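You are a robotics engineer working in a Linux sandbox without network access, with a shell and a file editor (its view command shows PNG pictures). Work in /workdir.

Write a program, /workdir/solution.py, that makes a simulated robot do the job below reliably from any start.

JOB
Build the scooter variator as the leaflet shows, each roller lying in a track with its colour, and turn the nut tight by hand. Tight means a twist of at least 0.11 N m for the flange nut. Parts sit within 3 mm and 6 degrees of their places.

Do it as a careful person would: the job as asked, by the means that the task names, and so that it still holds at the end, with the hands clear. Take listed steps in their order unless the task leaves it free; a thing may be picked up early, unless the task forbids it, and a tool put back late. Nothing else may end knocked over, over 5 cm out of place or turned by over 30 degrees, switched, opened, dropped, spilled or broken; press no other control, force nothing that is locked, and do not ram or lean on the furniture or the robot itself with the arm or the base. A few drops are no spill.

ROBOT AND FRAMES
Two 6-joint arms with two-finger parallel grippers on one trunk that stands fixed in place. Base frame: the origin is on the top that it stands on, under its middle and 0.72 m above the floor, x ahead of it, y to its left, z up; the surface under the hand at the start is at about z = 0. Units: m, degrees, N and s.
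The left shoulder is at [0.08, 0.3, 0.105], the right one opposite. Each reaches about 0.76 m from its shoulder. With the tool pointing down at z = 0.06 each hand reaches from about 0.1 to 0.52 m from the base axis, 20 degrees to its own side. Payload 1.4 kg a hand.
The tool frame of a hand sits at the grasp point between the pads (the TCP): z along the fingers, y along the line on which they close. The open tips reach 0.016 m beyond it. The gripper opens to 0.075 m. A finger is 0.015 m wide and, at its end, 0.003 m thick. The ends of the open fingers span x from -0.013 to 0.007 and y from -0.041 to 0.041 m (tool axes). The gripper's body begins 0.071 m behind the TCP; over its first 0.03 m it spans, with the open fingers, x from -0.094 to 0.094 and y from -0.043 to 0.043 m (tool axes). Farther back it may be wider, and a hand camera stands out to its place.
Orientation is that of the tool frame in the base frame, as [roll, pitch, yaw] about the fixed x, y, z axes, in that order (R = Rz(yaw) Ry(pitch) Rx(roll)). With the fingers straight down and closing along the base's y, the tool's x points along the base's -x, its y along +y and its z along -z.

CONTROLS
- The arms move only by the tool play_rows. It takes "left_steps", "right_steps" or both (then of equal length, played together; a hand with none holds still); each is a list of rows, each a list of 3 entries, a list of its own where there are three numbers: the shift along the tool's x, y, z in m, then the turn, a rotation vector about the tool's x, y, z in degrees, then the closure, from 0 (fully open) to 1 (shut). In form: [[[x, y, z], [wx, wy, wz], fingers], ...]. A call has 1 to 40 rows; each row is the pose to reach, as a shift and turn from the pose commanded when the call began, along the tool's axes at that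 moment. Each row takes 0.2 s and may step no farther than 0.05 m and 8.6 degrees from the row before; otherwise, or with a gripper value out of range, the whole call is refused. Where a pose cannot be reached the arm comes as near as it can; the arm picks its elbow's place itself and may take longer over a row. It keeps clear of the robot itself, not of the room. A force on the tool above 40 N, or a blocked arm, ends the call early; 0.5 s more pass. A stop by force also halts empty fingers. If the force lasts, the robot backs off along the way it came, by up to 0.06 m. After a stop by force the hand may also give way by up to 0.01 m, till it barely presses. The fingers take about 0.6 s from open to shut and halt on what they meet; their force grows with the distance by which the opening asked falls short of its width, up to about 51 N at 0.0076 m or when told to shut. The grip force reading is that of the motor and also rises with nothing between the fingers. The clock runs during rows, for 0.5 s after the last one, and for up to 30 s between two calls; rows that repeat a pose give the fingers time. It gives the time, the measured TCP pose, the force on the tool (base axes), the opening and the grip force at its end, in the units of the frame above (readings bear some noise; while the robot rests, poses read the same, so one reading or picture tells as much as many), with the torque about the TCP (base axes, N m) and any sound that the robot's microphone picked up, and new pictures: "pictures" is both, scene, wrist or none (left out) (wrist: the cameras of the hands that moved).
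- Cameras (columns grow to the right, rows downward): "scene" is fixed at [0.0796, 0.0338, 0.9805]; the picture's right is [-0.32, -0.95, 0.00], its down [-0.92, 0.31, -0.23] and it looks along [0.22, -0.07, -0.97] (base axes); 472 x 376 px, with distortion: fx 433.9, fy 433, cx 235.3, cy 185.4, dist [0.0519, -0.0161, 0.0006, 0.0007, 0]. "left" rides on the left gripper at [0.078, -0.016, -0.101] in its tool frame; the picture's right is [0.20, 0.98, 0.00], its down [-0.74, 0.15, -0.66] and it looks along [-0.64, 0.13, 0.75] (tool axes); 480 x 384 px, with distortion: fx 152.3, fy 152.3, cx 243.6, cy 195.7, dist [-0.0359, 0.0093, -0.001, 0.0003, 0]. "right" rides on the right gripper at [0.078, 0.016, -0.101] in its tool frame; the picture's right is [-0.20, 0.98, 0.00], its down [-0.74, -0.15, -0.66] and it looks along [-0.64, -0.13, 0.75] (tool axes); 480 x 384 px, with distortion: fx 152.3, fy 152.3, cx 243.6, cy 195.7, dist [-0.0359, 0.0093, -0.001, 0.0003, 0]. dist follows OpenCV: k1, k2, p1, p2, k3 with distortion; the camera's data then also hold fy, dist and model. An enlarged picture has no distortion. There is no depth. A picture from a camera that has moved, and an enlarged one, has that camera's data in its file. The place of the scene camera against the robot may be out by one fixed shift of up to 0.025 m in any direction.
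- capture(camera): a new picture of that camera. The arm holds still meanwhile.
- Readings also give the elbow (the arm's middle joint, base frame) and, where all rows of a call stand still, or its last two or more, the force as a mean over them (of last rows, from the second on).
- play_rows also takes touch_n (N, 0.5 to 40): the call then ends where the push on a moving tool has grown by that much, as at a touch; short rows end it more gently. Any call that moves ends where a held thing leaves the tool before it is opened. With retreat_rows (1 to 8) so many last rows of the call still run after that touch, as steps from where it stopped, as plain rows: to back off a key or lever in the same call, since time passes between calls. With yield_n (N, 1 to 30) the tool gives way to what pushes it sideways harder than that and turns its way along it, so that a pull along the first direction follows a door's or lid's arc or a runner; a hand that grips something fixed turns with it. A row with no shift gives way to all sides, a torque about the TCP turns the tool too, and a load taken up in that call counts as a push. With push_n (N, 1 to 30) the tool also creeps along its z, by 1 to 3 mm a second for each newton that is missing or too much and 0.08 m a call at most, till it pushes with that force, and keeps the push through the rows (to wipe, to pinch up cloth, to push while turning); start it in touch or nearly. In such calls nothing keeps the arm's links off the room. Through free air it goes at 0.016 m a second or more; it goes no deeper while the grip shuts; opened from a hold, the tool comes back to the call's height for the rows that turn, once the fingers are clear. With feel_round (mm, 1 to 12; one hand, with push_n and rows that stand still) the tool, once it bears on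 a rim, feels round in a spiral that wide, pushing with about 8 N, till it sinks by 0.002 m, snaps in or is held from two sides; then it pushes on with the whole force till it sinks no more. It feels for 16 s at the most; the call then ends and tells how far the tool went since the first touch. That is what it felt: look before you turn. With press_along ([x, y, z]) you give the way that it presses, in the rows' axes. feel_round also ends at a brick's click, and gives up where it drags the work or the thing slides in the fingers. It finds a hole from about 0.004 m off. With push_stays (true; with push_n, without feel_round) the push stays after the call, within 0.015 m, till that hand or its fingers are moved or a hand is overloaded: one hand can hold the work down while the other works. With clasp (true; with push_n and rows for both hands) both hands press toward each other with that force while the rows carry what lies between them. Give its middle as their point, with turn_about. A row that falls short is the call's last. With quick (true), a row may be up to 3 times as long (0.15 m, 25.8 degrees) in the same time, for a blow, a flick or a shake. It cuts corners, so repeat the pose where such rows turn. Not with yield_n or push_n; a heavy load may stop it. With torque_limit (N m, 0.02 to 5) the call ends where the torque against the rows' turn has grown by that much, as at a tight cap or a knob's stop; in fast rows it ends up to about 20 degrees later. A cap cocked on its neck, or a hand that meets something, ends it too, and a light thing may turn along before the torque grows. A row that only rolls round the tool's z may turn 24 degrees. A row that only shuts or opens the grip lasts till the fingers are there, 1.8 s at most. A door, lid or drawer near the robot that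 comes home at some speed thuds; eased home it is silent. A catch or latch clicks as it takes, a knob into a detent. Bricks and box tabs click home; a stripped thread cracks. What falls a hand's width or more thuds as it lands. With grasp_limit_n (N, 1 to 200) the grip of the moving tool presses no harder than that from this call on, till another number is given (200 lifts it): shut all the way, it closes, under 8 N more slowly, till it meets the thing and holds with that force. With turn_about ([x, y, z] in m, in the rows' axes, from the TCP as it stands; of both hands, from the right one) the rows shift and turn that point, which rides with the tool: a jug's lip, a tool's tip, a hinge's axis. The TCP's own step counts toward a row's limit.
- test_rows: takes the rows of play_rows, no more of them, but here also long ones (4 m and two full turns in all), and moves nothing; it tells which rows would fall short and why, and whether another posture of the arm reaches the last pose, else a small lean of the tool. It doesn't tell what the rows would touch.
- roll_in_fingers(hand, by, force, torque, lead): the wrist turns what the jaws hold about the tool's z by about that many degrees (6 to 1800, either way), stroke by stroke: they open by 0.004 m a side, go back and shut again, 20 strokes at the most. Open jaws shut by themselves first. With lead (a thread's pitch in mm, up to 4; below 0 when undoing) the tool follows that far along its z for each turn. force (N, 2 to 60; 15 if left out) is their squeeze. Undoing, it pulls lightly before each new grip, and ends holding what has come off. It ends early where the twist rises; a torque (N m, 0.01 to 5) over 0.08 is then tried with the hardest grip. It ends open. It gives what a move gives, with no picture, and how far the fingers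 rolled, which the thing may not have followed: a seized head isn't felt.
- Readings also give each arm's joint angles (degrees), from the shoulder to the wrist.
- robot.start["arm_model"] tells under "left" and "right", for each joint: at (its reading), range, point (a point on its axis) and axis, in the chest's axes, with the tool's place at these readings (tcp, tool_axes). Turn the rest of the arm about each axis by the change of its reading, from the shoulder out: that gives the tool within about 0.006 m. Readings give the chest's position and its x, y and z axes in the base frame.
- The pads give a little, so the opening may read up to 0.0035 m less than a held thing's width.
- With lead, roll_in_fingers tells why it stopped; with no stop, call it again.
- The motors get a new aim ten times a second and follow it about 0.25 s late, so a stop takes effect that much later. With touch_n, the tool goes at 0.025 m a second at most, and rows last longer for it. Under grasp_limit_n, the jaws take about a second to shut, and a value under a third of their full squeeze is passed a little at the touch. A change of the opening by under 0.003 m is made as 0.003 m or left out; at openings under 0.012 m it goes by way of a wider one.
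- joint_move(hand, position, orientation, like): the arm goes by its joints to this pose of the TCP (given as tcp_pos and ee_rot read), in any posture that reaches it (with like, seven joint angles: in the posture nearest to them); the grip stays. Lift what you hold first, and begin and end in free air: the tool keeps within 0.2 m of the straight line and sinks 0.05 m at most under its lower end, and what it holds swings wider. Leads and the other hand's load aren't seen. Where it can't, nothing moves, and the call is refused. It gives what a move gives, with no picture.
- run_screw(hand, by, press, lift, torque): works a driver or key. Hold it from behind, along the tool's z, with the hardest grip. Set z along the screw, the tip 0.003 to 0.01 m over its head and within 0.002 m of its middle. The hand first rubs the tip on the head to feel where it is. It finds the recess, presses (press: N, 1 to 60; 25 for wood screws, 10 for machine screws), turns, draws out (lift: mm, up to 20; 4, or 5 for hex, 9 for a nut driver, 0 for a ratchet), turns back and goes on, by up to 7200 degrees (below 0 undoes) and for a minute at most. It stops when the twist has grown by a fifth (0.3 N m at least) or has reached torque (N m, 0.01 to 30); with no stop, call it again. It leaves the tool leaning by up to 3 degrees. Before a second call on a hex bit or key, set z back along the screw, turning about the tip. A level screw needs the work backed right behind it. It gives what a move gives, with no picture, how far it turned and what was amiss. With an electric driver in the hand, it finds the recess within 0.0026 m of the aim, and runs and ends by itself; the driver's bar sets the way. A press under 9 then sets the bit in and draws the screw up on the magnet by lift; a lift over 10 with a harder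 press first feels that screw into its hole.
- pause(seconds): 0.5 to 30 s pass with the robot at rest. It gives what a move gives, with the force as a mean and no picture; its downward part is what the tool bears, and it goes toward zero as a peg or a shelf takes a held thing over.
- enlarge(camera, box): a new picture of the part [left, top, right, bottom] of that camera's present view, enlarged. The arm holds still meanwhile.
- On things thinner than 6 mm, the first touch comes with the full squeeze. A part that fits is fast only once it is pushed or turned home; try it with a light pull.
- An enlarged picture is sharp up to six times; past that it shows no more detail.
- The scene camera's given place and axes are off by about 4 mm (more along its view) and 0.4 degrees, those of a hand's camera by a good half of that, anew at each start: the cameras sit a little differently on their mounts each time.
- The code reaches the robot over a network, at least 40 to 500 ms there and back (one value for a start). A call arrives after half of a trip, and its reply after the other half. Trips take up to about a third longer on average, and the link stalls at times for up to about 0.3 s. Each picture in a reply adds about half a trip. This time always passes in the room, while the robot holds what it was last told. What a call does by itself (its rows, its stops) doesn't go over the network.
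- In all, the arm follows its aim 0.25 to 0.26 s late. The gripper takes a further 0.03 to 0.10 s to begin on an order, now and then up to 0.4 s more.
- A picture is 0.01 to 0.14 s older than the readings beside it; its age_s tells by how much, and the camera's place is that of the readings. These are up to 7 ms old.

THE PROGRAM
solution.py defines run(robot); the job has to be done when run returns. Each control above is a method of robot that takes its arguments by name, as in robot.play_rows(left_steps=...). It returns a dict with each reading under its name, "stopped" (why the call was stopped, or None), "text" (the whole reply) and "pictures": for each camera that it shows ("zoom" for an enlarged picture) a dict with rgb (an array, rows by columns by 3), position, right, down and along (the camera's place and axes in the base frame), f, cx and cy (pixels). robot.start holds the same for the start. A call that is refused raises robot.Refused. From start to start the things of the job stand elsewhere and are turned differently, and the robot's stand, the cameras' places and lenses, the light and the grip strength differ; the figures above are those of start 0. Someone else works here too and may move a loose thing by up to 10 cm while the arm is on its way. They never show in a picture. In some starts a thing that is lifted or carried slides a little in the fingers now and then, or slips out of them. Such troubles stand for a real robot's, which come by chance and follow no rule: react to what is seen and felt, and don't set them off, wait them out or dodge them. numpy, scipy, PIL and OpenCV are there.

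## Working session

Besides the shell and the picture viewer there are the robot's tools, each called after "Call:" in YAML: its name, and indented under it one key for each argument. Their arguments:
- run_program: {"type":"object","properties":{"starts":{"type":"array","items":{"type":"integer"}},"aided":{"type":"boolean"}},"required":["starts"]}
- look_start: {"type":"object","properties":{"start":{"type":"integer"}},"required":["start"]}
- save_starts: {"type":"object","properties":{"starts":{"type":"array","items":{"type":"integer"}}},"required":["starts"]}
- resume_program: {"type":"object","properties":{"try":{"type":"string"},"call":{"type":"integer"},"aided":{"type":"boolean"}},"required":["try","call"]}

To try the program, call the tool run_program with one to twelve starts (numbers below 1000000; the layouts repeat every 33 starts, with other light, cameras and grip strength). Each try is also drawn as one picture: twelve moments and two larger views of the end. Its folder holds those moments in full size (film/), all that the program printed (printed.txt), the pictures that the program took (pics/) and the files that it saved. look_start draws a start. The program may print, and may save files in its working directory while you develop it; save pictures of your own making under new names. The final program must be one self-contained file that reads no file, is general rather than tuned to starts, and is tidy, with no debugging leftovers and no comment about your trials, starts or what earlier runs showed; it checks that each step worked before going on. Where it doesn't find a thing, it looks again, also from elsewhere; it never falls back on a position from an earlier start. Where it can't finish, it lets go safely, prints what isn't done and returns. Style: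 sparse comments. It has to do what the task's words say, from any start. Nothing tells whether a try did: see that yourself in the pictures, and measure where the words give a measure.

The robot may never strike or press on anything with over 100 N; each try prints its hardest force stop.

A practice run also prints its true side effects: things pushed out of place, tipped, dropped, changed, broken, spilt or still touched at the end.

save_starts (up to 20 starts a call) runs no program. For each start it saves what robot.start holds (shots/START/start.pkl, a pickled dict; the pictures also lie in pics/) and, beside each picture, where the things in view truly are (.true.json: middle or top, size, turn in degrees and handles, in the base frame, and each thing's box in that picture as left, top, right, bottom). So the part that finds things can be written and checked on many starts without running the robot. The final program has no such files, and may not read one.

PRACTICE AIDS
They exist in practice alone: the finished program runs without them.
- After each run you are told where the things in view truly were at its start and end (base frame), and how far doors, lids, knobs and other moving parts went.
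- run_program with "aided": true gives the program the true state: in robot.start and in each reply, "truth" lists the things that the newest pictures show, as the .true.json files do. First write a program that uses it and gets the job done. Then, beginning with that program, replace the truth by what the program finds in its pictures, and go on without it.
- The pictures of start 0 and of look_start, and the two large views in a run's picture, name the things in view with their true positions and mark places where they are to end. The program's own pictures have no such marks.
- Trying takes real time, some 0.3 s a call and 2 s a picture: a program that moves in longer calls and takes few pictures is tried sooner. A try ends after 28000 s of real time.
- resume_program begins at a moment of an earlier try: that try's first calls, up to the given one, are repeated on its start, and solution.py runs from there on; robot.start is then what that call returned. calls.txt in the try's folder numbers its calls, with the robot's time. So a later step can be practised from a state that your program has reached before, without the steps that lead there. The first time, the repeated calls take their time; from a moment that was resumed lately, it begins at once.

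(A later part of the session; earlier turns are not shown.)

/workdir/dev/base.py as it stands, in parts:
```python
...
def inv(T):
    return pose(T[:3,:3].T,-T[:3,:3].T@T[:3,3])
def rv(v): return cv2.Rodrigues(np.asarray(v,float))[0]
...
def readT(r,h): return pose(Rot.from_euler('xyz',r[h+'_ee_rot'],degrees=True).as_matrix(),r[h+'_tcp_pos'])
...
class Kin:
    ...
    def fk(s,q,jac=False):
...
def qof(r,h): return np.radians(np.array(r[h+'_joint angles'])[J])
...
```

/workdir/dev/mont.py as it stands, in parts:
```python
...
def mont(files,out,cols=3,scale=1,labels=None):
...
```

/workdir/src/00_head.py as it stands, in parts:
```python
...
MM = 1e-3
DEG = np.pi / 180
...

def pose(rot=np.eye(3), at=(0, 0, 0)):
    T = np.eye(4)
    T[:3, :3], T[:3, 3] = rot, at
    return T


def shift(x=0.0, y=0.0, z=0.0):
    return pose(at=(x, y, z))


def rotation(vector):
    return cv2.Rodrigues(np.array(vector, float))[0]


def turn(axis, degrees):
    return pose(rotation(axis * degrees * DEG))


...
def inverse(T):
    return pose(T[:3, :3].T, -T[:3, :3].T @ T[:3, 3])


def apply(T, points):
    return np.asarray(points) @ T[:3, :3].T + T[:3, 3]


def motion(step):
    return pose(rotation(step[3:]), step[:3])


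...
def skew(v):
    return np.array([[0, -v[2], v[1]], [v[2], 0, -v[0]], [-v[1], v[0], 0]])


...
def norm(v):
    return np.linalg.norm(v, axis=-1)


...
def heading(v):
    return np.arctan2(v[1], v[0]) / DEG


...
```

View /workdir/start0/pics/000_scene.png

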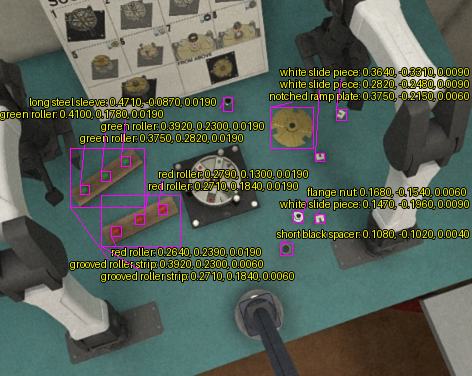

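```bash
cd /workdir; cat dev/kerr2.py; cat dev/showlog.py; cat exp/e3.py; cat dev/mont.py; ls shots/0 shots/0/pics; cat shots/0/pics/*scene.true.json | head -80
```

```text
exec(open('/workdir/dev/base.py').read())
from scipy.optimize import least_squares
D=pickle.load(open('/workdir/dev/poses0.pkl','rb')); st=pickle.load(open('/workdir/shots/0/start.pkl','rb'))
K={h:Kin(st,h) for h in ('left','right')}
def mo(x): return pose(rv(x[3:]),x[:3])
for name,(so,ss,sb) in dict(off=(2,1e-3,1e-3),sag=(2,2,1e-3),base=(2,1e-3,1),both=(2,2,1)).items():
  def f(x,show=False):
    V=pose(np.eye(3),[.293+x[0]*.005,x[1]*.002,x[2]*.002]); out=[x]
    for h,q,T,C,S in D:
        y=x[3:24] if h=='left' else x[24:]; k=K[h]; qr=QR[id(T)]; _,Jc=k.fk(qr,True)
        lever=-(Jc[2,:]+np.cross(Jc[3:].T,T[:3,:3]@[-.044,0,-.12])[:,2])/.3
        dq=np.radians(y[:6]*so); dq[1:4]+=np.radians(y[6:9]*ss)*lever[1:4]
        B=pose(np.eye(3),k.pt[0])@mo(np.r_[y[15:18]*.003,np.radians(y[18:21])]*sb)@pose(np.eye(3),-k.pt[0])
        P=B@k.fk(qr+dq)@inv(T)@S@mo(np.r_[y[9:12]*.002,np.radians(y[12:15]*.25)])
        M=inv(T)@S; A=P@inv(M); Bm=V@C@inv(M); e=np.r_[(Bm-A)[:3,3]*1e3,np.degrees(lg(Bm[:3,:3]@A[:3,:3].T))]
        if show: print(h[0],e.round(2))
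        out.append(e/[.3,.3,.3,.1,.1,.1])
    return np.concatenate(out)
  QR={id(T):K[h].ik(T,q)[0] for h,q,T,C,S in D}
  r=least_squares(f,np.zeros(45)); x=r.x; e=f(x)[45:].reshape(-1,6)*[.3,.3,.3,.1,.1,.1]
  print(name,'cost',round(r.cost),'rms',e.std(0).round(2),'V',x[:3]*[5,2,2])
  for y in (x[3:24],x[24:]): print('  off',(y[:6]*so).round(2),'sag',(y[6:9]*ss).round(2),'cam',(y[9:12]*2).round(1),(y[12:15]*.25).round(2),'base',(y[15:18]*3*sb).round(1),(y[18:]*sb).round(2))
f(x,True)
import sys,pickle,numpy as np
sys.path.insert(0,'/workdir/dev')
from mont import mont
log=pickle.load(open(sys.argv[1],'rb')); idx=eval(sys.argv[2])
mont([np.ascontiguousarray(log[i]['pic']['rgb'][::-1,::-1]) for i in idx],'/workdir/view/z.png',int(sys.argv[3]),float(sys.argv[4]),[f"{i} {log[i]['tag']}" for i in idx])
def run(robot):
    log=[]
    def shot(A,tag,P,rad):
        r=robot.pause(seconds=.5); h=A.h
        M=A.M; c=Cam(robot.start['pictures'][h]); c.T=readT(r,h)@M
        z=zoom(robot,h,c,P,rad); log.append(dict(h=h,tag=tag,T=readT(r,h),q=qof(r,h),w=r[h+'_gripper_width'],pic=z))
    R=Arm(robot,'right');L=Arm(robot,'left')
    for A in (R,L):
        A.M=inv(readT(robot.start,A.h))@Cam(robot.start['pictures'][A.h]).T
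    R.jm(tool([.3,-.3,.12],0));L.jm(tool([.3,.3,.12],0))
    for A in (R,L):
        for g in (0,.35,.7,1):
            A.go(A.C,g); robot.pause(seconds=1); shot(A,'fing',(readT(A.r,A.h)@[0,0,-.005,1])[:3],.05 if g<.5 else .03)
        A.go(A.C,0)
    sh=np.array([.003,-.003,0])
    for tag,P,rad,views in [('plate',[.375,-.215,.006],.06,[(0,0,.05),(-60,0,.03),(10,-35,.05)]),
        ('piece',[.282,-.248,.009],.02,[(0,0,.03),(80,0,.03),(-60,0,.03),(0,-35,.035),(70,-35,.035)]),
        ('piece2',[.147,-.196,.009],.02,[(30,0,.03),(110,0,.03)]),
        ('nut',[.168,-.154,.006],.02,[(50,0,.03),(110,0,.03),(110,-30,.035)]),
        ('spacer',[.108,-.102,.004],.02,[(70,0,.03),(110,-15,.035)]),
        ('sleeve',[.471,-.087,.02],.03,[(0,-10,.07),(0,-10,.05),(-20,-35,.06)])]:
        for yaw,pitch,z in views:
            T=tool([P[0]+sh[0],P[1]+sh[1],z+.012],yaw,pitch)
            U=R.C.copy();U[2,3]=.09;R.go(U);U=T.copy();U[2,3]=.09;R.go(U);R.go(T); shot(R,tag,np.array(P)+sh,rad+.006)
    U=R.C.copy();U[2,3]=.12;R.go(U);R.go(tool([.3,-.3,.12],0))
    for tag,P,rad,views in [('red',[.271,.184,.019],.02,[(8,0,.05),(-40,0,.05),(-80,-20,.05)]),('green',[.392,.23,.019],.02,[(19,0,.05),(-30,-30,.05)])]:
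        for yaw,pitch,z in views:
            T=tool([P[0],P[1],z],yaw,pitch)
            U=L.C.copy();U[2,3]=.09;L.go(U);U=T.copy();U[2,3]=.09;L.go(U);L.go(T); shot(L,tag,np.array(P),rad+.006)
    U=L.C.copy();U[2,3]=.14;L.go(U)
    L.go(tool([.24,.16,.16],-60,-55))
    for yaw in (30,75,120,165,-15,-60):
        R.go(tool([.28,-.10,.13],yaw),.75); robot.pause(seconds=.5)
        shot(L,'grip',[.28,-.10,.19],.12); log[-1]['TR']=readT(robot.pause(seconds=.5),'right')
        shot(L,'tip',[.28,-.10,.15],.05); log[-1]['TR']=log[-2]['TR']
    pickle.dump(log,open('log.pkl','wb'))
import sys
from PIL import Image, ImageDraw
def mont(files,out,cols=3,scale=1,labels=None):
    ims=[Image.open(f).convert('RGB') if isinstance(f,str) else Image.fromarray(f) for f in files]
    if scale!=1: ims=[i.resize((int(i.width*scale),int(i.height*scale)),Image.LANCZOS) for i in ims]
    w=max(i.width for i in ims);h=max(i.height for i in ims)
    rows=(len(ims)+cols-1)//cols
    M=Image.new('RGB',(w*cols,h*rows))
    for k,i in enumerate(ims):
        d=ImageDraw.Draw(i); d.text((3,3),str(labels[k]) if labels else (files[k][-28:] if isinstance(files[k],str) else str(k)),fill=(255,255,0))
        M.paste(i,((k%cols)*w,(k//cols)*h))
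    M.save(out)
if __name__=='__main__':
    mont(sys.argv[4:],sys.argv[1],int(sys.argv[2]),float(sys.argv[3]))
shots/0:
pics
start.pkl

shots/0/pics:
000_left.json
000_left.png
000_left.true.json
000_right.json
000_right.png
000_right.true.json
000_scene.json
000_scene.png
000_scene.true.json
{"time_s": 0.0, "things": [{"name": "long steel sleeve", "centre": [0.471, -0.087, 0.019], "size": [0.021, 0.021, 0.039], "yaw": -13.0, "tilt": 0, "foot_top_z": [0.0, 0.039], "box": [223, 97, 232, 111]}, {"name": "red roller", "centre": [0.264, 0.239, 0.019], "size": [0.018, 0.018, 0.014], "yaw": -172.0, "tilt": 90, "foot_top_z": [0.01, 0.028], "box": [111, 226, 121, 236]}, {"name": "red roller", "centre": [0.271, 0.184, 0.019], "size": [0.018, 0.018, 0.014], "yaw": -172.0, "tilt": 90, "foot_top_z": [0.01, 0.028], "box": [135, 214, 144, 224]}, {"name": "red roller", "centre": [0.279, 0.13, 0.019], "size": [0.018, 0.018, 0.014], "yaw": -172.0, "tilt": 90, "foot_top_z": [0.01, 0.028], "box": [158, 204, 167, 214]}, {"name": "green roller", "centre": [0.375, 0.282, 0.019], "size": [0.018, 0.018, 0.014], "yaw": -161.0, "tilt": 90, "foot_top_z": [0.01, 0.028], "box": [80, 185, 89, 194]}, {"name": "green roller", "centre": [0.392, 0.23, 0.019], "size": [0.018, 0.018, 0.014], "yaw": -161.0, "tilt": 90, "foot_top_z": [0.01, 0.028], "box": [101, 171, 110, 181]}, {"name": "green roller", "centre": [0.41, 0.178, 0.019], "size": [0.018, 0.018, 0.014], "yaw": -161.0, "tilt": 90, "foot_top_z": [0.01, 0.028], "box": [121, 156, 130, 166]}, {"name": "notched ramp plate", "centre": [0.375, -0.215, 0.006], "size": [0.099, 0.101, 0.011], "yaw": -62.0, "tilt": 0, "foot_top_z": [0.0, 0.011], "box": [270, 107, 313, 148]}, {"name": "white slide piece", "centre": [0.147, -0.196, 0.009], "size": [0.014, 0.018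, 0.017], "yaw": 174.0, "tilt": 0, "foot_top_z": [0.0, 0.017], "box": [315, 214, 324, 223]}, {"name": "white slide piece", "centre": [0.282, -0.248, 0.009], "size": [0.014, 0.018, 0.017], "yaw": -9.0, "tilt": 0, "foot_top_z": [0.0, 0.017], "box": [315, 153, 324, 161]}, {"name": "white slide piece", "centre": [0.364, -0.331, 0.009], "size": [0.014, 0.018, 0.017], "yaw": 41.0, "tilt": 0, "foot_top_z": [0.0, 0.017], "box": [336, 109, 346, 120]}, {"name": "short black spacer", "centre": [0.108, -0.102, 0.004], "size": [0.026, 0.026, 0.008], "yaw": -96.0, "tilt": 0, "foot_top_z": [0.0, 0.008], "box": [280, 243, 292, 255]}, {"name": "flange nut", "centre": [0.168, -0.154, 0.006], "size": [0.024, 0.024, 0.012], "yaw": -143.0, "tilt": 0, "foot_top_z": [0.0, 0.012], "box": [293, 211, 303, 222]}, {"name": "grooved roller strip", "centre": [0.392, 0.23, 0.006], "size": [0.17, 0.044, 0.012], "yaw": -71.0, "tilt": 0, "foot_top_z": [0.0, 0.013], "box": [70, 148, 144, 207]}, {"name": "grooved roller strip", "centre": [0.271, 0.184, 0.006], "size": [0.17, 0.044, 0.012], "yaw": -82.0, "tilt": 0, "foot_top_z": [0.0, 0.013], "box": [101, 195, 180, 246]}, {"name": "belt spray can", "centre": [0.675, 0.5, 0.095], "size": [0.064, 0.064, 0.19], "yaw": -65.0, "tilt": 0, "foot_top_z": [0.0, 0.19]}]}
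```

```bash
cd /workdir; export OMP_NUM_THREADS=1; python3 dev/showlog.py runs/007_start0/log.pkl "[8,9,10,11,12,13,14,15,16]" 3 1.2; cp view/z.png view/z1.png; python3 dev/showlog.py runs/007_start0/log.pkl "range(18,30)" 4 1
```

```text
(no output)
```

View /workdir/view/z1.png

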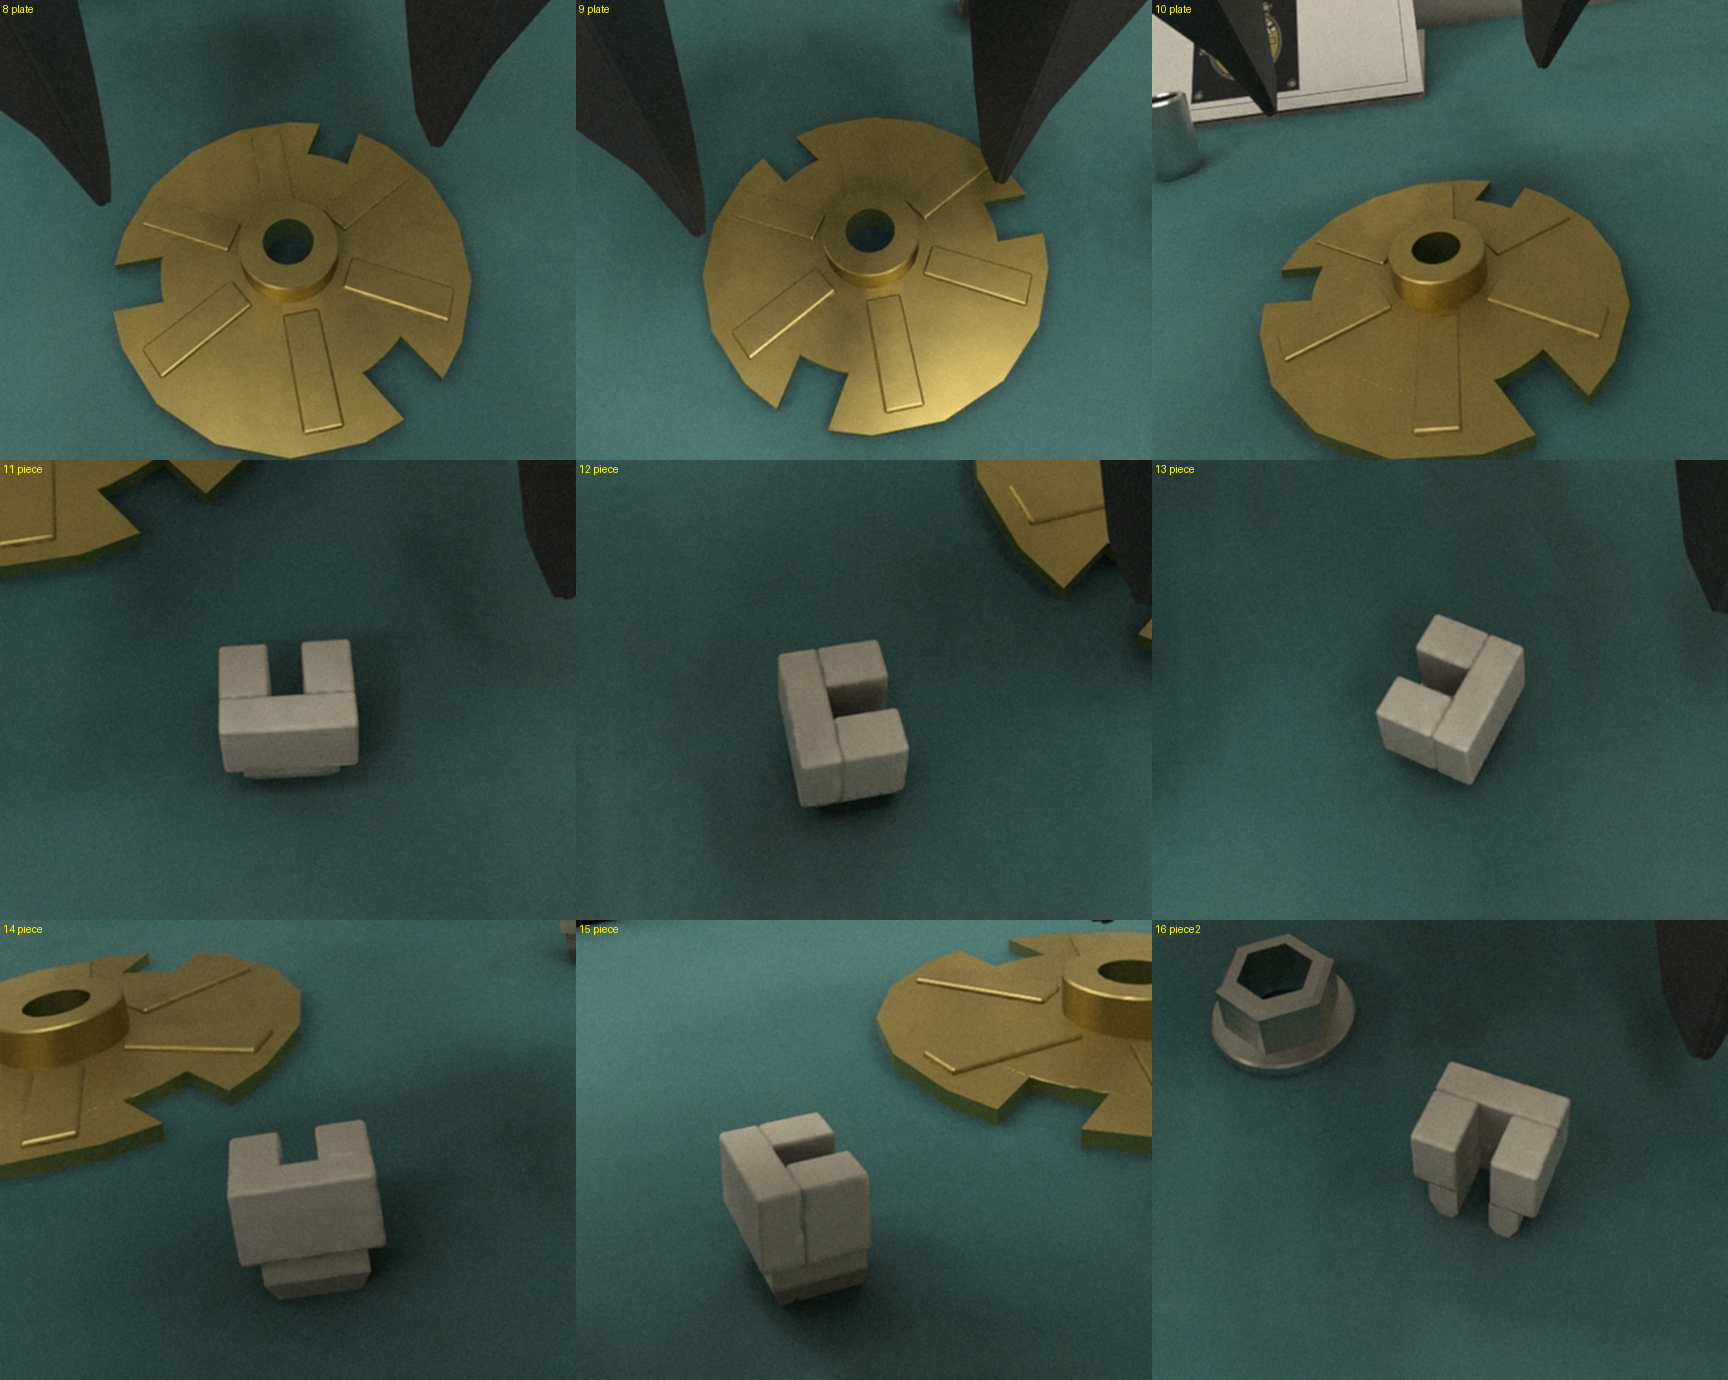

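View /workdir/view/z.png

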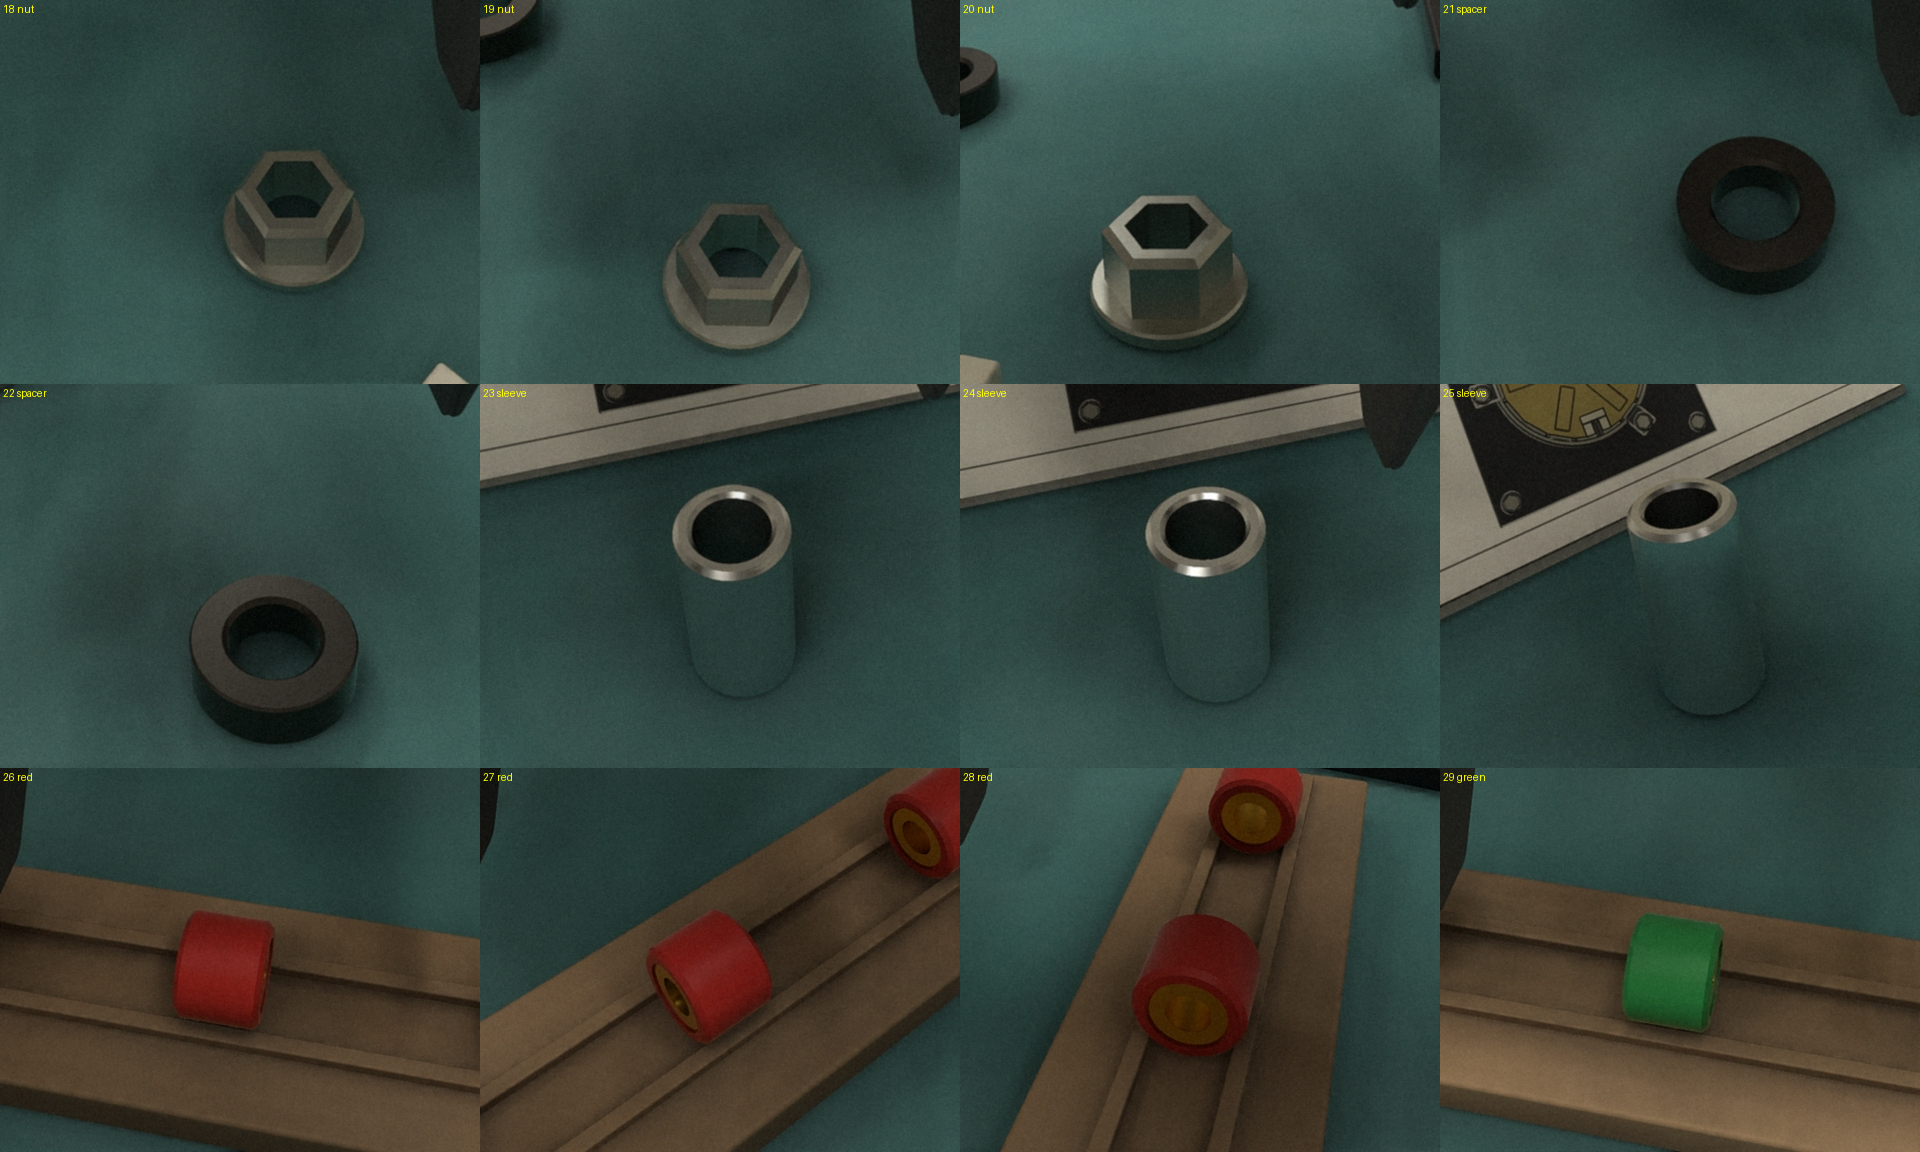

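```bash
cd /workdir; export OMP_NUM_THREADS=1; cat > /tmp/a.py <<'E'
exec(open('/workdir/dev/base.py').read())
import json,glob,collections
sz=collections.defaultdict(set)
for f in glob.glob('/workdir/shots/*/pics/*.true.json'):
    for t in json.load(open(f))['things']: sz[t['name']].add(tuple(t['size']))
for k,v in sz.items(): print(k,v)
for s in (0,14):
  st=pickle.load(open(f'/workdir/shots/{s}/start.pkl','rb')); print(st['chest position'],st['chest axes'])
  for h in ('left','right')[:2-(s>0)]:
    K=Kin(st,h); print(h,st['arm_model'][h]['at'])
    R=np.eye(3);p=np.zeros(3); q=np.radians([0,0,90,0,90,0])
    for i in range(6):
        print(R@K.ax[i],R@K.pt[i]+p,np.degrees(K.rng[i]))
        r=rv(K.ax[i]*(q[i]-K.q0[i])); p=R@(K.pt[i]-r@K.pt[i])+p; R=R@r
    print(K.fk(q)[:3]); print('fk-read',(inv(K.fk(qof(st,h)))@readT(st,h))[:3,3])
print([ (s,pickle.load(open(f'/workdir/shots/{s}/start.pkl','rb'))['chest position']) for s in range(0,33,4)])
E
python3 /tmp/a.py; python3 - <<'E'
import sys; sys.path.insert(0,'/workdir/dev')
from mont import mont
mont([f'/workdir/shots/{s}/pics/000_scene.png' for s in (2,9,10,14,19,21,22,24)],'/workdir/view/z.png',4,1,labels=(2,9,10,14,19,21,22,24))
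E
```

```text
long steel sleeve {(0.021, 0.021, 0.039)}
red roller {(0.018, 0.018, 0.014)}
green roller {(0.018, 0.018, 0.014)}
notched ramp plate {(0.099, 0.101, 0.011)}
white slide piece {(0.014, 0.018, 0.017)}
short black spacer {(0.026, 0.026, 0.008)}
flange nut {(0.024, 0.024, 0.012)}
grooved roller strip {(0.17, 0.044, 0.012)}
leaflet {(0.42, 0.193, 0.265)}
belt spray can {(0.064, 0.064, 0.19)}
[0.0001, -0.0002, 0.1049] [[1.0, 0.0, 0.0], [0.0, 1.0, 0.0], [0.0, 0.0, 1.0]]
left [0.34, 25.89, 0.0, 73.74, 81.95, 89.8, 0.42]
[ 0.  0. -1.] [0.0601 0.2998 0.064 ] [-148.  173.]
[0.0001 1.     0.    ] [0.0801 0.2998 0.1049] [-88. 118.]
[ 0.0001  1.     -0.    ] [0.0801 0.2998 0.3689] [  2. 175.]
[ 0.0001  1.     -0.    ] [0.325  0.2998 0.4289] [-88.  88.]
[-0.0002 -0.      1.    ] [0.399  0.2998 0.4685] [  2. 178.]
[-1.      0.     -0.0002] [0.4343 0.2998 0.4289] [-118.  118.]
[[ 0.0002  0.      1.      0.5653]
 [ 0.0001  1.     -0.      0.2998]
 [-1.      0.0001  0.0002  0.385 ]]
fk-read [ 0.0005 -0.      0.0001]
right [0.34, 26.26, 0.0, 71.97, 82.89, 89.78, 0.39]
[0. 0. 1.] [ 0.0601 -0.3002  0.064 ] [-148.  173.]
[0. 1. 0.] [ 0.0801 -0.3002  0.1049] [-88. 118.]
[0. 1. 0.] [ 0.0801 -0.3002  0.3689] [  2. 175.]
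[0. 1. 0.] [ 0.3251 -0.3002  0.4289] [-88.  88.]
[-0.0001 -0.     -1.    ] [ 0.3992 -0.3002  0.4684] [  2. 178.]
[ 1.     -0.0001 -0.    ] [ 0.4344 -0.3002  0.4289] [-118.  118.]
[[-0.      0.      1.      0.5654]
 [ 0.      1.     -0.     -0.3002]
 [-1.      0.     -0.      0.3849]]
fk-read [ 0.0001  0.0004 -0.0005]
[-0.0001, -0.0001, 0.1051] [[1.0, 0.0, 0.0], [0.0, 1.0, 0.0], [0.0, 0.0, 1.0]]
left [-62.19, 21.2, 0.0, 83.33, 74.82, 90.04, -62.19]
[ 0.  0. -1.] [0.0599 0.2999 0.0642] [-148.  173.]
[-0.  1.  0.] [0.0799 0.2998 0.1051] [-88. 118.]
[-0.  1.  0.] [0.0799 0.2999 0.3691] [  2. 175.]
[-0.  1. -0.] [0.3249 0.2998 0.4291] [-88.  88.]
[0. 0. 1.] [0.3989 0.3    0.4686] [  2. 178.]
[-1.  0.  0.] [0.4342 0.2999 0.4291] [-118.  118.]
[[-0.      0.      1.      0.5652]
 [-0.0001  1.     -0.      0.2999]
 [-1.     -0.0001 -0.      0.3851]]
fk-read [-0.0001  0.0001  0.0002]
[(0, [0.0001, -0.0002, 0.1049]), (4, [0.0001, 0.0001, 0.1049]), (8, [-0.0, 0.0, 0.1051]), (12, [-0.0001, -0.0002, 0.105]), (16, [0.0001, 0.0, 0.1049]), (20, [0.0001, -0.0002, 0.105]), (24, [-0.0001, 0.0, 0.105]), (28, [-0.0001, -0.0, 0.105]), (32, [-0.0001, 0.0, 0.1051])]
```

View /workdir/view/z.png

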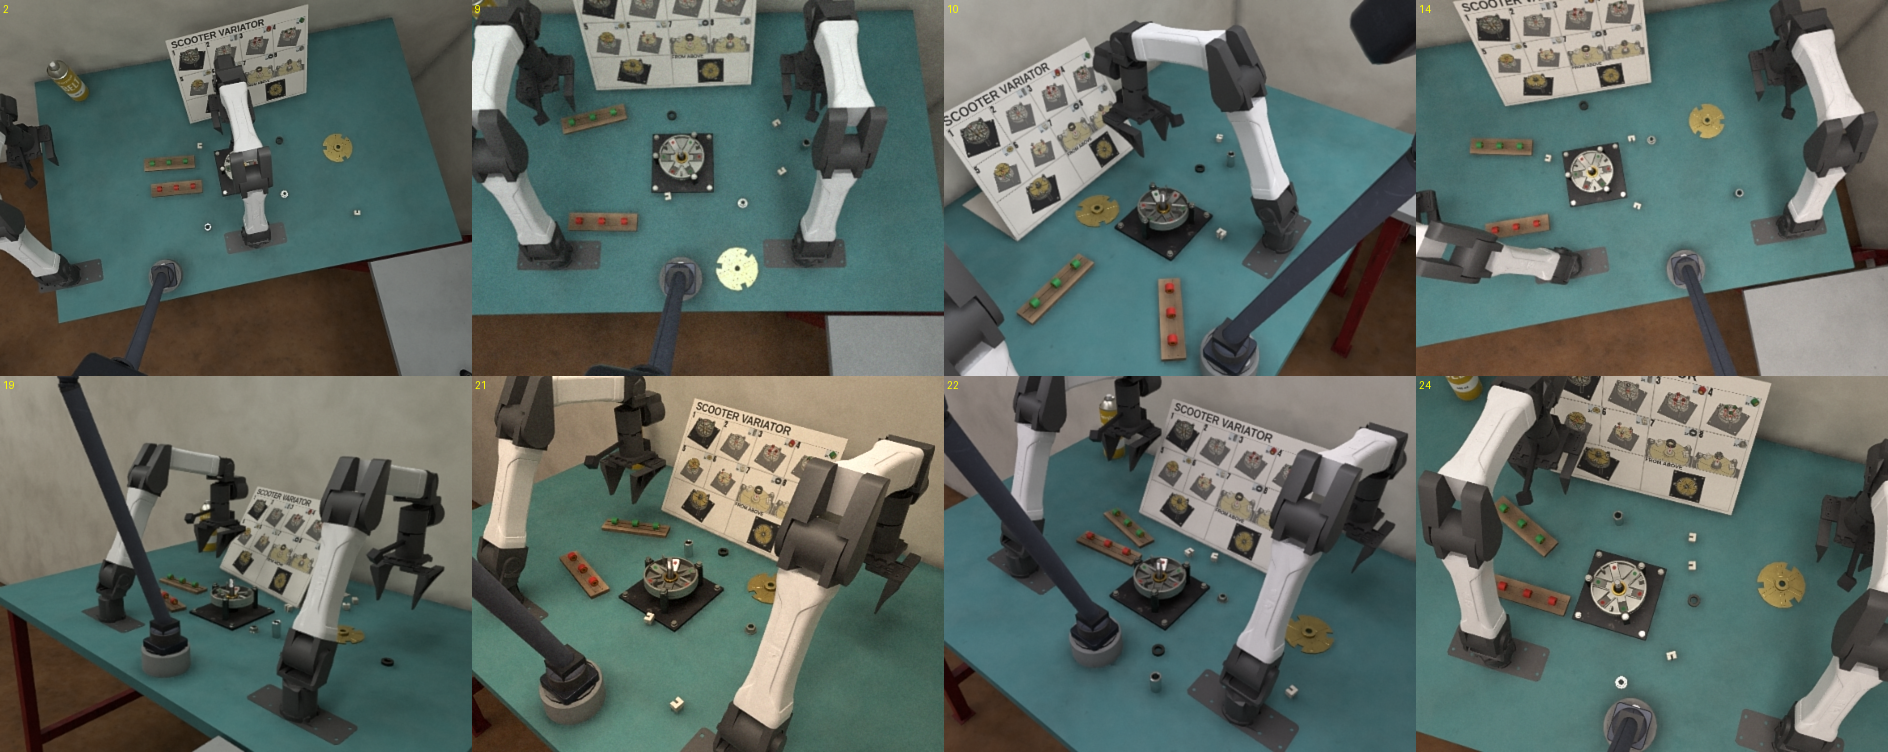

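```bash
cd /workdir; export OMP_NUM_THREADS=1; python3 - <<'E'
s=open('src/00_head.py').read()
s=s.replace('''def pose(rot=np.eye(3), at=(0, 0, 0)):
    T = np.eye(4)
    T[:3, :3], T[:3, 3] = rot, at
    return T
''','''def pose(rot=np.eye(3), at=(0, 0, 0)):
    T = np.zeros(np.broadcast_shapes(np.shape(rot)[:-2], np.shape(at)[:-1]) + (4, 4))
    T[..., :3, :3], T[..., :3, 3], T[..., 3, 3] = rot, at, 1
    return T
''')
s=s.replace('''    return pose(rotation(axis * degrees * DEG))
''','''    K, a = skew(axis), np.asarray(degrees, float)[..., None, None] * DEG
    return pose(np.eye(3) + np.sin(a) * K + (1 - np.cos(a)) * K @ K)
''')
s=s.replace('''    return pose(T[:3, :3].T, -T[:3, :3].T @ T[:3, 3])
''','''    return np.linalg.inv(T)
''')
s=s.replace('''    return np.asarray(points) @ T[:3, :3].T + T[:3, 3]
''','''    """Takes one pose with any points, or a stack of poses with a list of points."""
    moved = np.asarray(points) @ np.swapaxes(T[..., :3, :3], -1, -2)
    return moved + (T[:3, 3] if T.ndim == 2 else T[..., None, :3, 3])
''')
s=s.replace("return np.arctan2(v[1], v[0]) / DEG","return np.arctan2(v[..., 1], v[..., 0]) / DEG")
open('src/00_head.py','w').write(s)
E
cat > src/30_kinematics.py <<'E'
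# ---------------------------------------------------------------- kinematics

# Joints: base turn, shoulder, elbow, wrist pitch, wrist yaw, roll; degrees, the same way round on both arms.
LOW = np.array([-145, -88, -88, -88, -88, -118.0])
HIGH = np.array([145, 118, 85, 88, 88, 118.0])
AXES = [Z, Y, Y, Y, -Z, X]
LINKS = [shift(0.02), shift(z=0.264), shift(0.245, 0, 0.06), shift(0.074), pose(), shift(0.1662, 0, -0.044) @ turn(Y, 90)]


def chain(base, q):
    """The frames of the six joints and of the tool."""
    frames, T = [], base
    for i in range(6):
        frames.append(T @ turn(AXES[i], q[..., i]))
        T = frames[-1] @ LINKS[i]
    return frames + [T]


def solve(base, tool):
    """Joint angles for a tool pose; NaN where it is too far off."""
    wrist = inverse(base) @ tool @ inverse(LINKS[5])
    swing = heading(wrist[..., :3, 3])
    wrist = shift(-LINKS[0][0, 3]) @ turn(Z, -swing) @ wrist
    pitch = np.arctan2(-wrist[..., 2, 0], wrist[..., 0, 0])
    yaw = -np.arcsin(wrist[..., 1, 0].clip(-1, 1)) / DEG
    roll = heading((turn(Z, yaw) @ turn(Y, -pitch / DEG) @ wrist)[..., 1:3, 1])
    out, up = wrist[..., 0, 3] - LINKS[3][0, 3] * np.cos(pitch), wrist[..., 2, 3] + LINKS[3][0, 3] * np.sin(pitch)
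    upper, fore = norm(LINKS[1][:3, 3]), norm(LINKS[2][:3, 3])
    cosine = (out ** 2 + up ** 2 - upper ** 2 - fore ** 2) / (2 * upper * fore)
    bend = np.where(np.abs(cosine) < 0.97, np.arccos(cosine.clip(-1, 1)), np.nan)
    shoulder = (np.arctan2(out, up) - np.arctan2(fore * np.sin(bend), upper + fore * np.cos(bend))) / DEG
    elbow = (bend - np.arctan2(LINKS[2][0, 3], LINKS[2][2, 3])) / DEG
    return np.stack([swing, shoulder, elbow, pitch / DEG - shoulder - elbow, yaw, roll], -1)


def leeway(q):
    """Degrees to the nearest joint limit."""
    return np.nan_to_num(np.minimum(q - LOW, HIGH - q).min(-1), nan=-99)


class Linkage:
    """Where an arm truly is for its readings: joint offsets, sag, the base's and the camera's seat."""
    DOUBT = np.r_[[2.5] * 6, [1.5] * 3, [3 * MM] * 3, [0.8 * DEG] * 3, [2 * MM] * 3, [0.3 * DEG] * 3]

    def __init__(self, base, mount, errors):
        self.offsets, self.sag = errors[:6], np.r_[0, errors[6:9], 0, 0]
        self.base, self.mount = base @ motion(errors[9:15]), mount @ motion(errors[15:21])

    def _bend(self, q):
        frames = chain(pose(), q * [0, 1, 1, 1, 1, 1])
        weight = (frames[5] @ shift(0.05))[..., 0, 3]
        levers = np.stack([weight - f[..., 0, 3] for f in frames[:6]], -1)
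        return self.offsets + self.sag * levers / 0.3

    def frames(self, q):
        return chain(self.base, q + self._bend(q))

    def tool(self, q):
        return self.frames(q)[-1]

    def joints(self, tool):
        q = solve(self.base, tool)
        return q - self._bend(q - self._bend(q))
E
cat > /tmp/a.py <<'E'
exec(open('/workdir/dev/lib.py').read())
D=pickle.load(open('/workdir/dev/poses0.pkl','rb'))
for h,q,T,C,S in D[::3]:
    b=shift(.06,.3 if h=='left' else -.3,.105); sg=np.array([-1,1,1,1,-1,-1]) if h=='left' else 1
    qq=solve(b,T); print(h,qq,qq-(np.degrees(q)-[0,0,90,0,90,0])*sg, np.abs(chain(b,qq)[-1]-T).max())
b=shift(0,0,.105)
for z in (.10,.115,.13,.145):
  for roll in (0,90):
    print(z,roll,[round(float(solve(b,shift(r,0,z)@turn(Z,roll)@turn(Y,180))[3]),1) for r in (.15,.18,.22,.26,.3,.34,.38,.42,.46,.5)])
E
python3 /tmp/a.py; python3 - <<'E'
import json,glob,numpy as np
for s in range(33):
    T={}
    for f in glob.glob(f'/workdir/shots/{s}/pics/*.true.json'):
        for t in json.load(open(f))['things']: T[t['name']]=t
    t=T.get('leaflet'); print(s,t and (t['centre'],t['yaw']),end='; ')
E
```

```text
right [ 49.606  35.817 -33.797  87.562  -0.161   5.506] [ 0.006  0.017 -0.097  0.062  0.039  0.006] 1.1102230246251565e-16
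right [ 43.656  21.162  -6.834  75.769  -0.025 104.456] [ 0.056 -0.038  0.166 -0.131 -0.025  0.056] 2.220446049250313e-16
right [ 53.899  33.794 -30.474  86.294  -0.148 -35.1  ] [-0.001  0.094 -0.074  0.094 -0.048  0.   ] 2.220446049250313e-16
right [ 37.879   1.997  19.784  48.072 -22.985 -46.957] [ 0.079 -0.003 -0.016 -0.028  0.115  0.143] 1.1102230246251565e-16
left [-45.259  31.642 -25.157  83.515   0.    -46.559] [ 0.041 -0.058  0.143 -0.085  0.    -0.059] 2.220446049250313e-16
left [-48.227  25.834 -13.564  77.665  -0.076 -49.627] [-0.027 -0.066  0.036 -0.035 -0.076 -0.027] 2.3076498027882966e-16
left [-56.576  23.455 -14.318  81.16   -0.109  91.723] [-0.076  0.055 -0.018  0.06  -0.009 -0.077] 2.220446049250313e-16
left [-53.692 -14.985  42.238  27.737  -5.612  -8.089] [ 0.008  0.015 -0.062  0.037 -0.012 -0.089] 3.3306690738754696e-16
0.1 0 [72.3, 70.6, 69.7, 70.2, 72.0, 75.3, 80.7, 90.6, nan, nan]
0.1 90 [75.8, 73.0, 70.6, 69.7, 70.1, 71.9, 75.2, 80.4, 89.9, nan]
0.115 0 [75.8, 74.1, 73.1, 73.5, 75.4, 78.8, 84.4, 96.3, nan, nan]
0.115 90 [79.2, 76.4, 74.1, 73.1, 73.5, 75.3, 78.6, 84.1, 95.2, nan]
0.13 0 [79.2, 77.5, 76.5, 76.9, 78.8, 82.3, 88.4, nan, nan, nan]
0.13 90 [82.5, 79.8, 77.5, 76.5, 76.9, 78.7, 82.1, 88.1, nan, nan]
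0.145 0 [82.5, 80.9, 79.9, 80.4, 82.3, 86.0, 92.8, nan, nan, nan]
0.145 90 [85.7, 83.1, 80.9, 79.9, 80.4, 82.2, 85.8, 92.4, nan, nan]
0 None; 1 ([0.619, 0.005, 0.133], -88.0); 2 ([0.601, -0.361, 0.133], -86.0); 3 ([0.605, -0.027, 0.133], -87.0); 4 ([0.614, 0.068, 0.133], -92.0); 5 ([0.624, 0.1, 0.133], -90.0); 6 ([0.576, 0.025, 0.133], -87.0); 7 ([0.576, 0.019, 0.133], -83.0); 8 ([0.602, 0.062, 0.133], -91.0); 9 ([0.607, 0.029, 0.133], -88.0); 10 ([0.618, -0.179, 0.133], -90.0); 11 ([0.618, -0.115, 0.133], -90.0); 12 ([0.596, 0.057, 0.133], -88.0); 13 ([0.573, 0.066, 0.133], -91.0); 14 None; 15 ([0.554, -0.097, 0.133], -91.0); 16 ([0.587, -0.004, 0.133], -92.0); 17 None; 18 None; 19 ([0.581, 0.174, 0.133], -104.0); 20 ([0.624, 0.0, 0.133], -90.0); 21 ([0.625, 0.091, 0.133], -90.0); 22 None; 23 ([0.609, -0.135, 0.133], -90.0); 24 ([0.576, 0.131, 0.133], -89.0); 25 None; 26 ([0.592, 0.029, 0.133], -91.0); 27 ([0.624, 0.1, 0.133], -90.0); 28 ([0.622, -0.077, 0.133], -93.0); 29 ([0.554, 0.07, 0.133], -91.0); 30 ([0.58, 0.098, 0.133], -91.0); 31 ([0.576, -0.111, 0.133], -94.0); 32 ([0.607, 0.109, 0.133], -94.0); 
```

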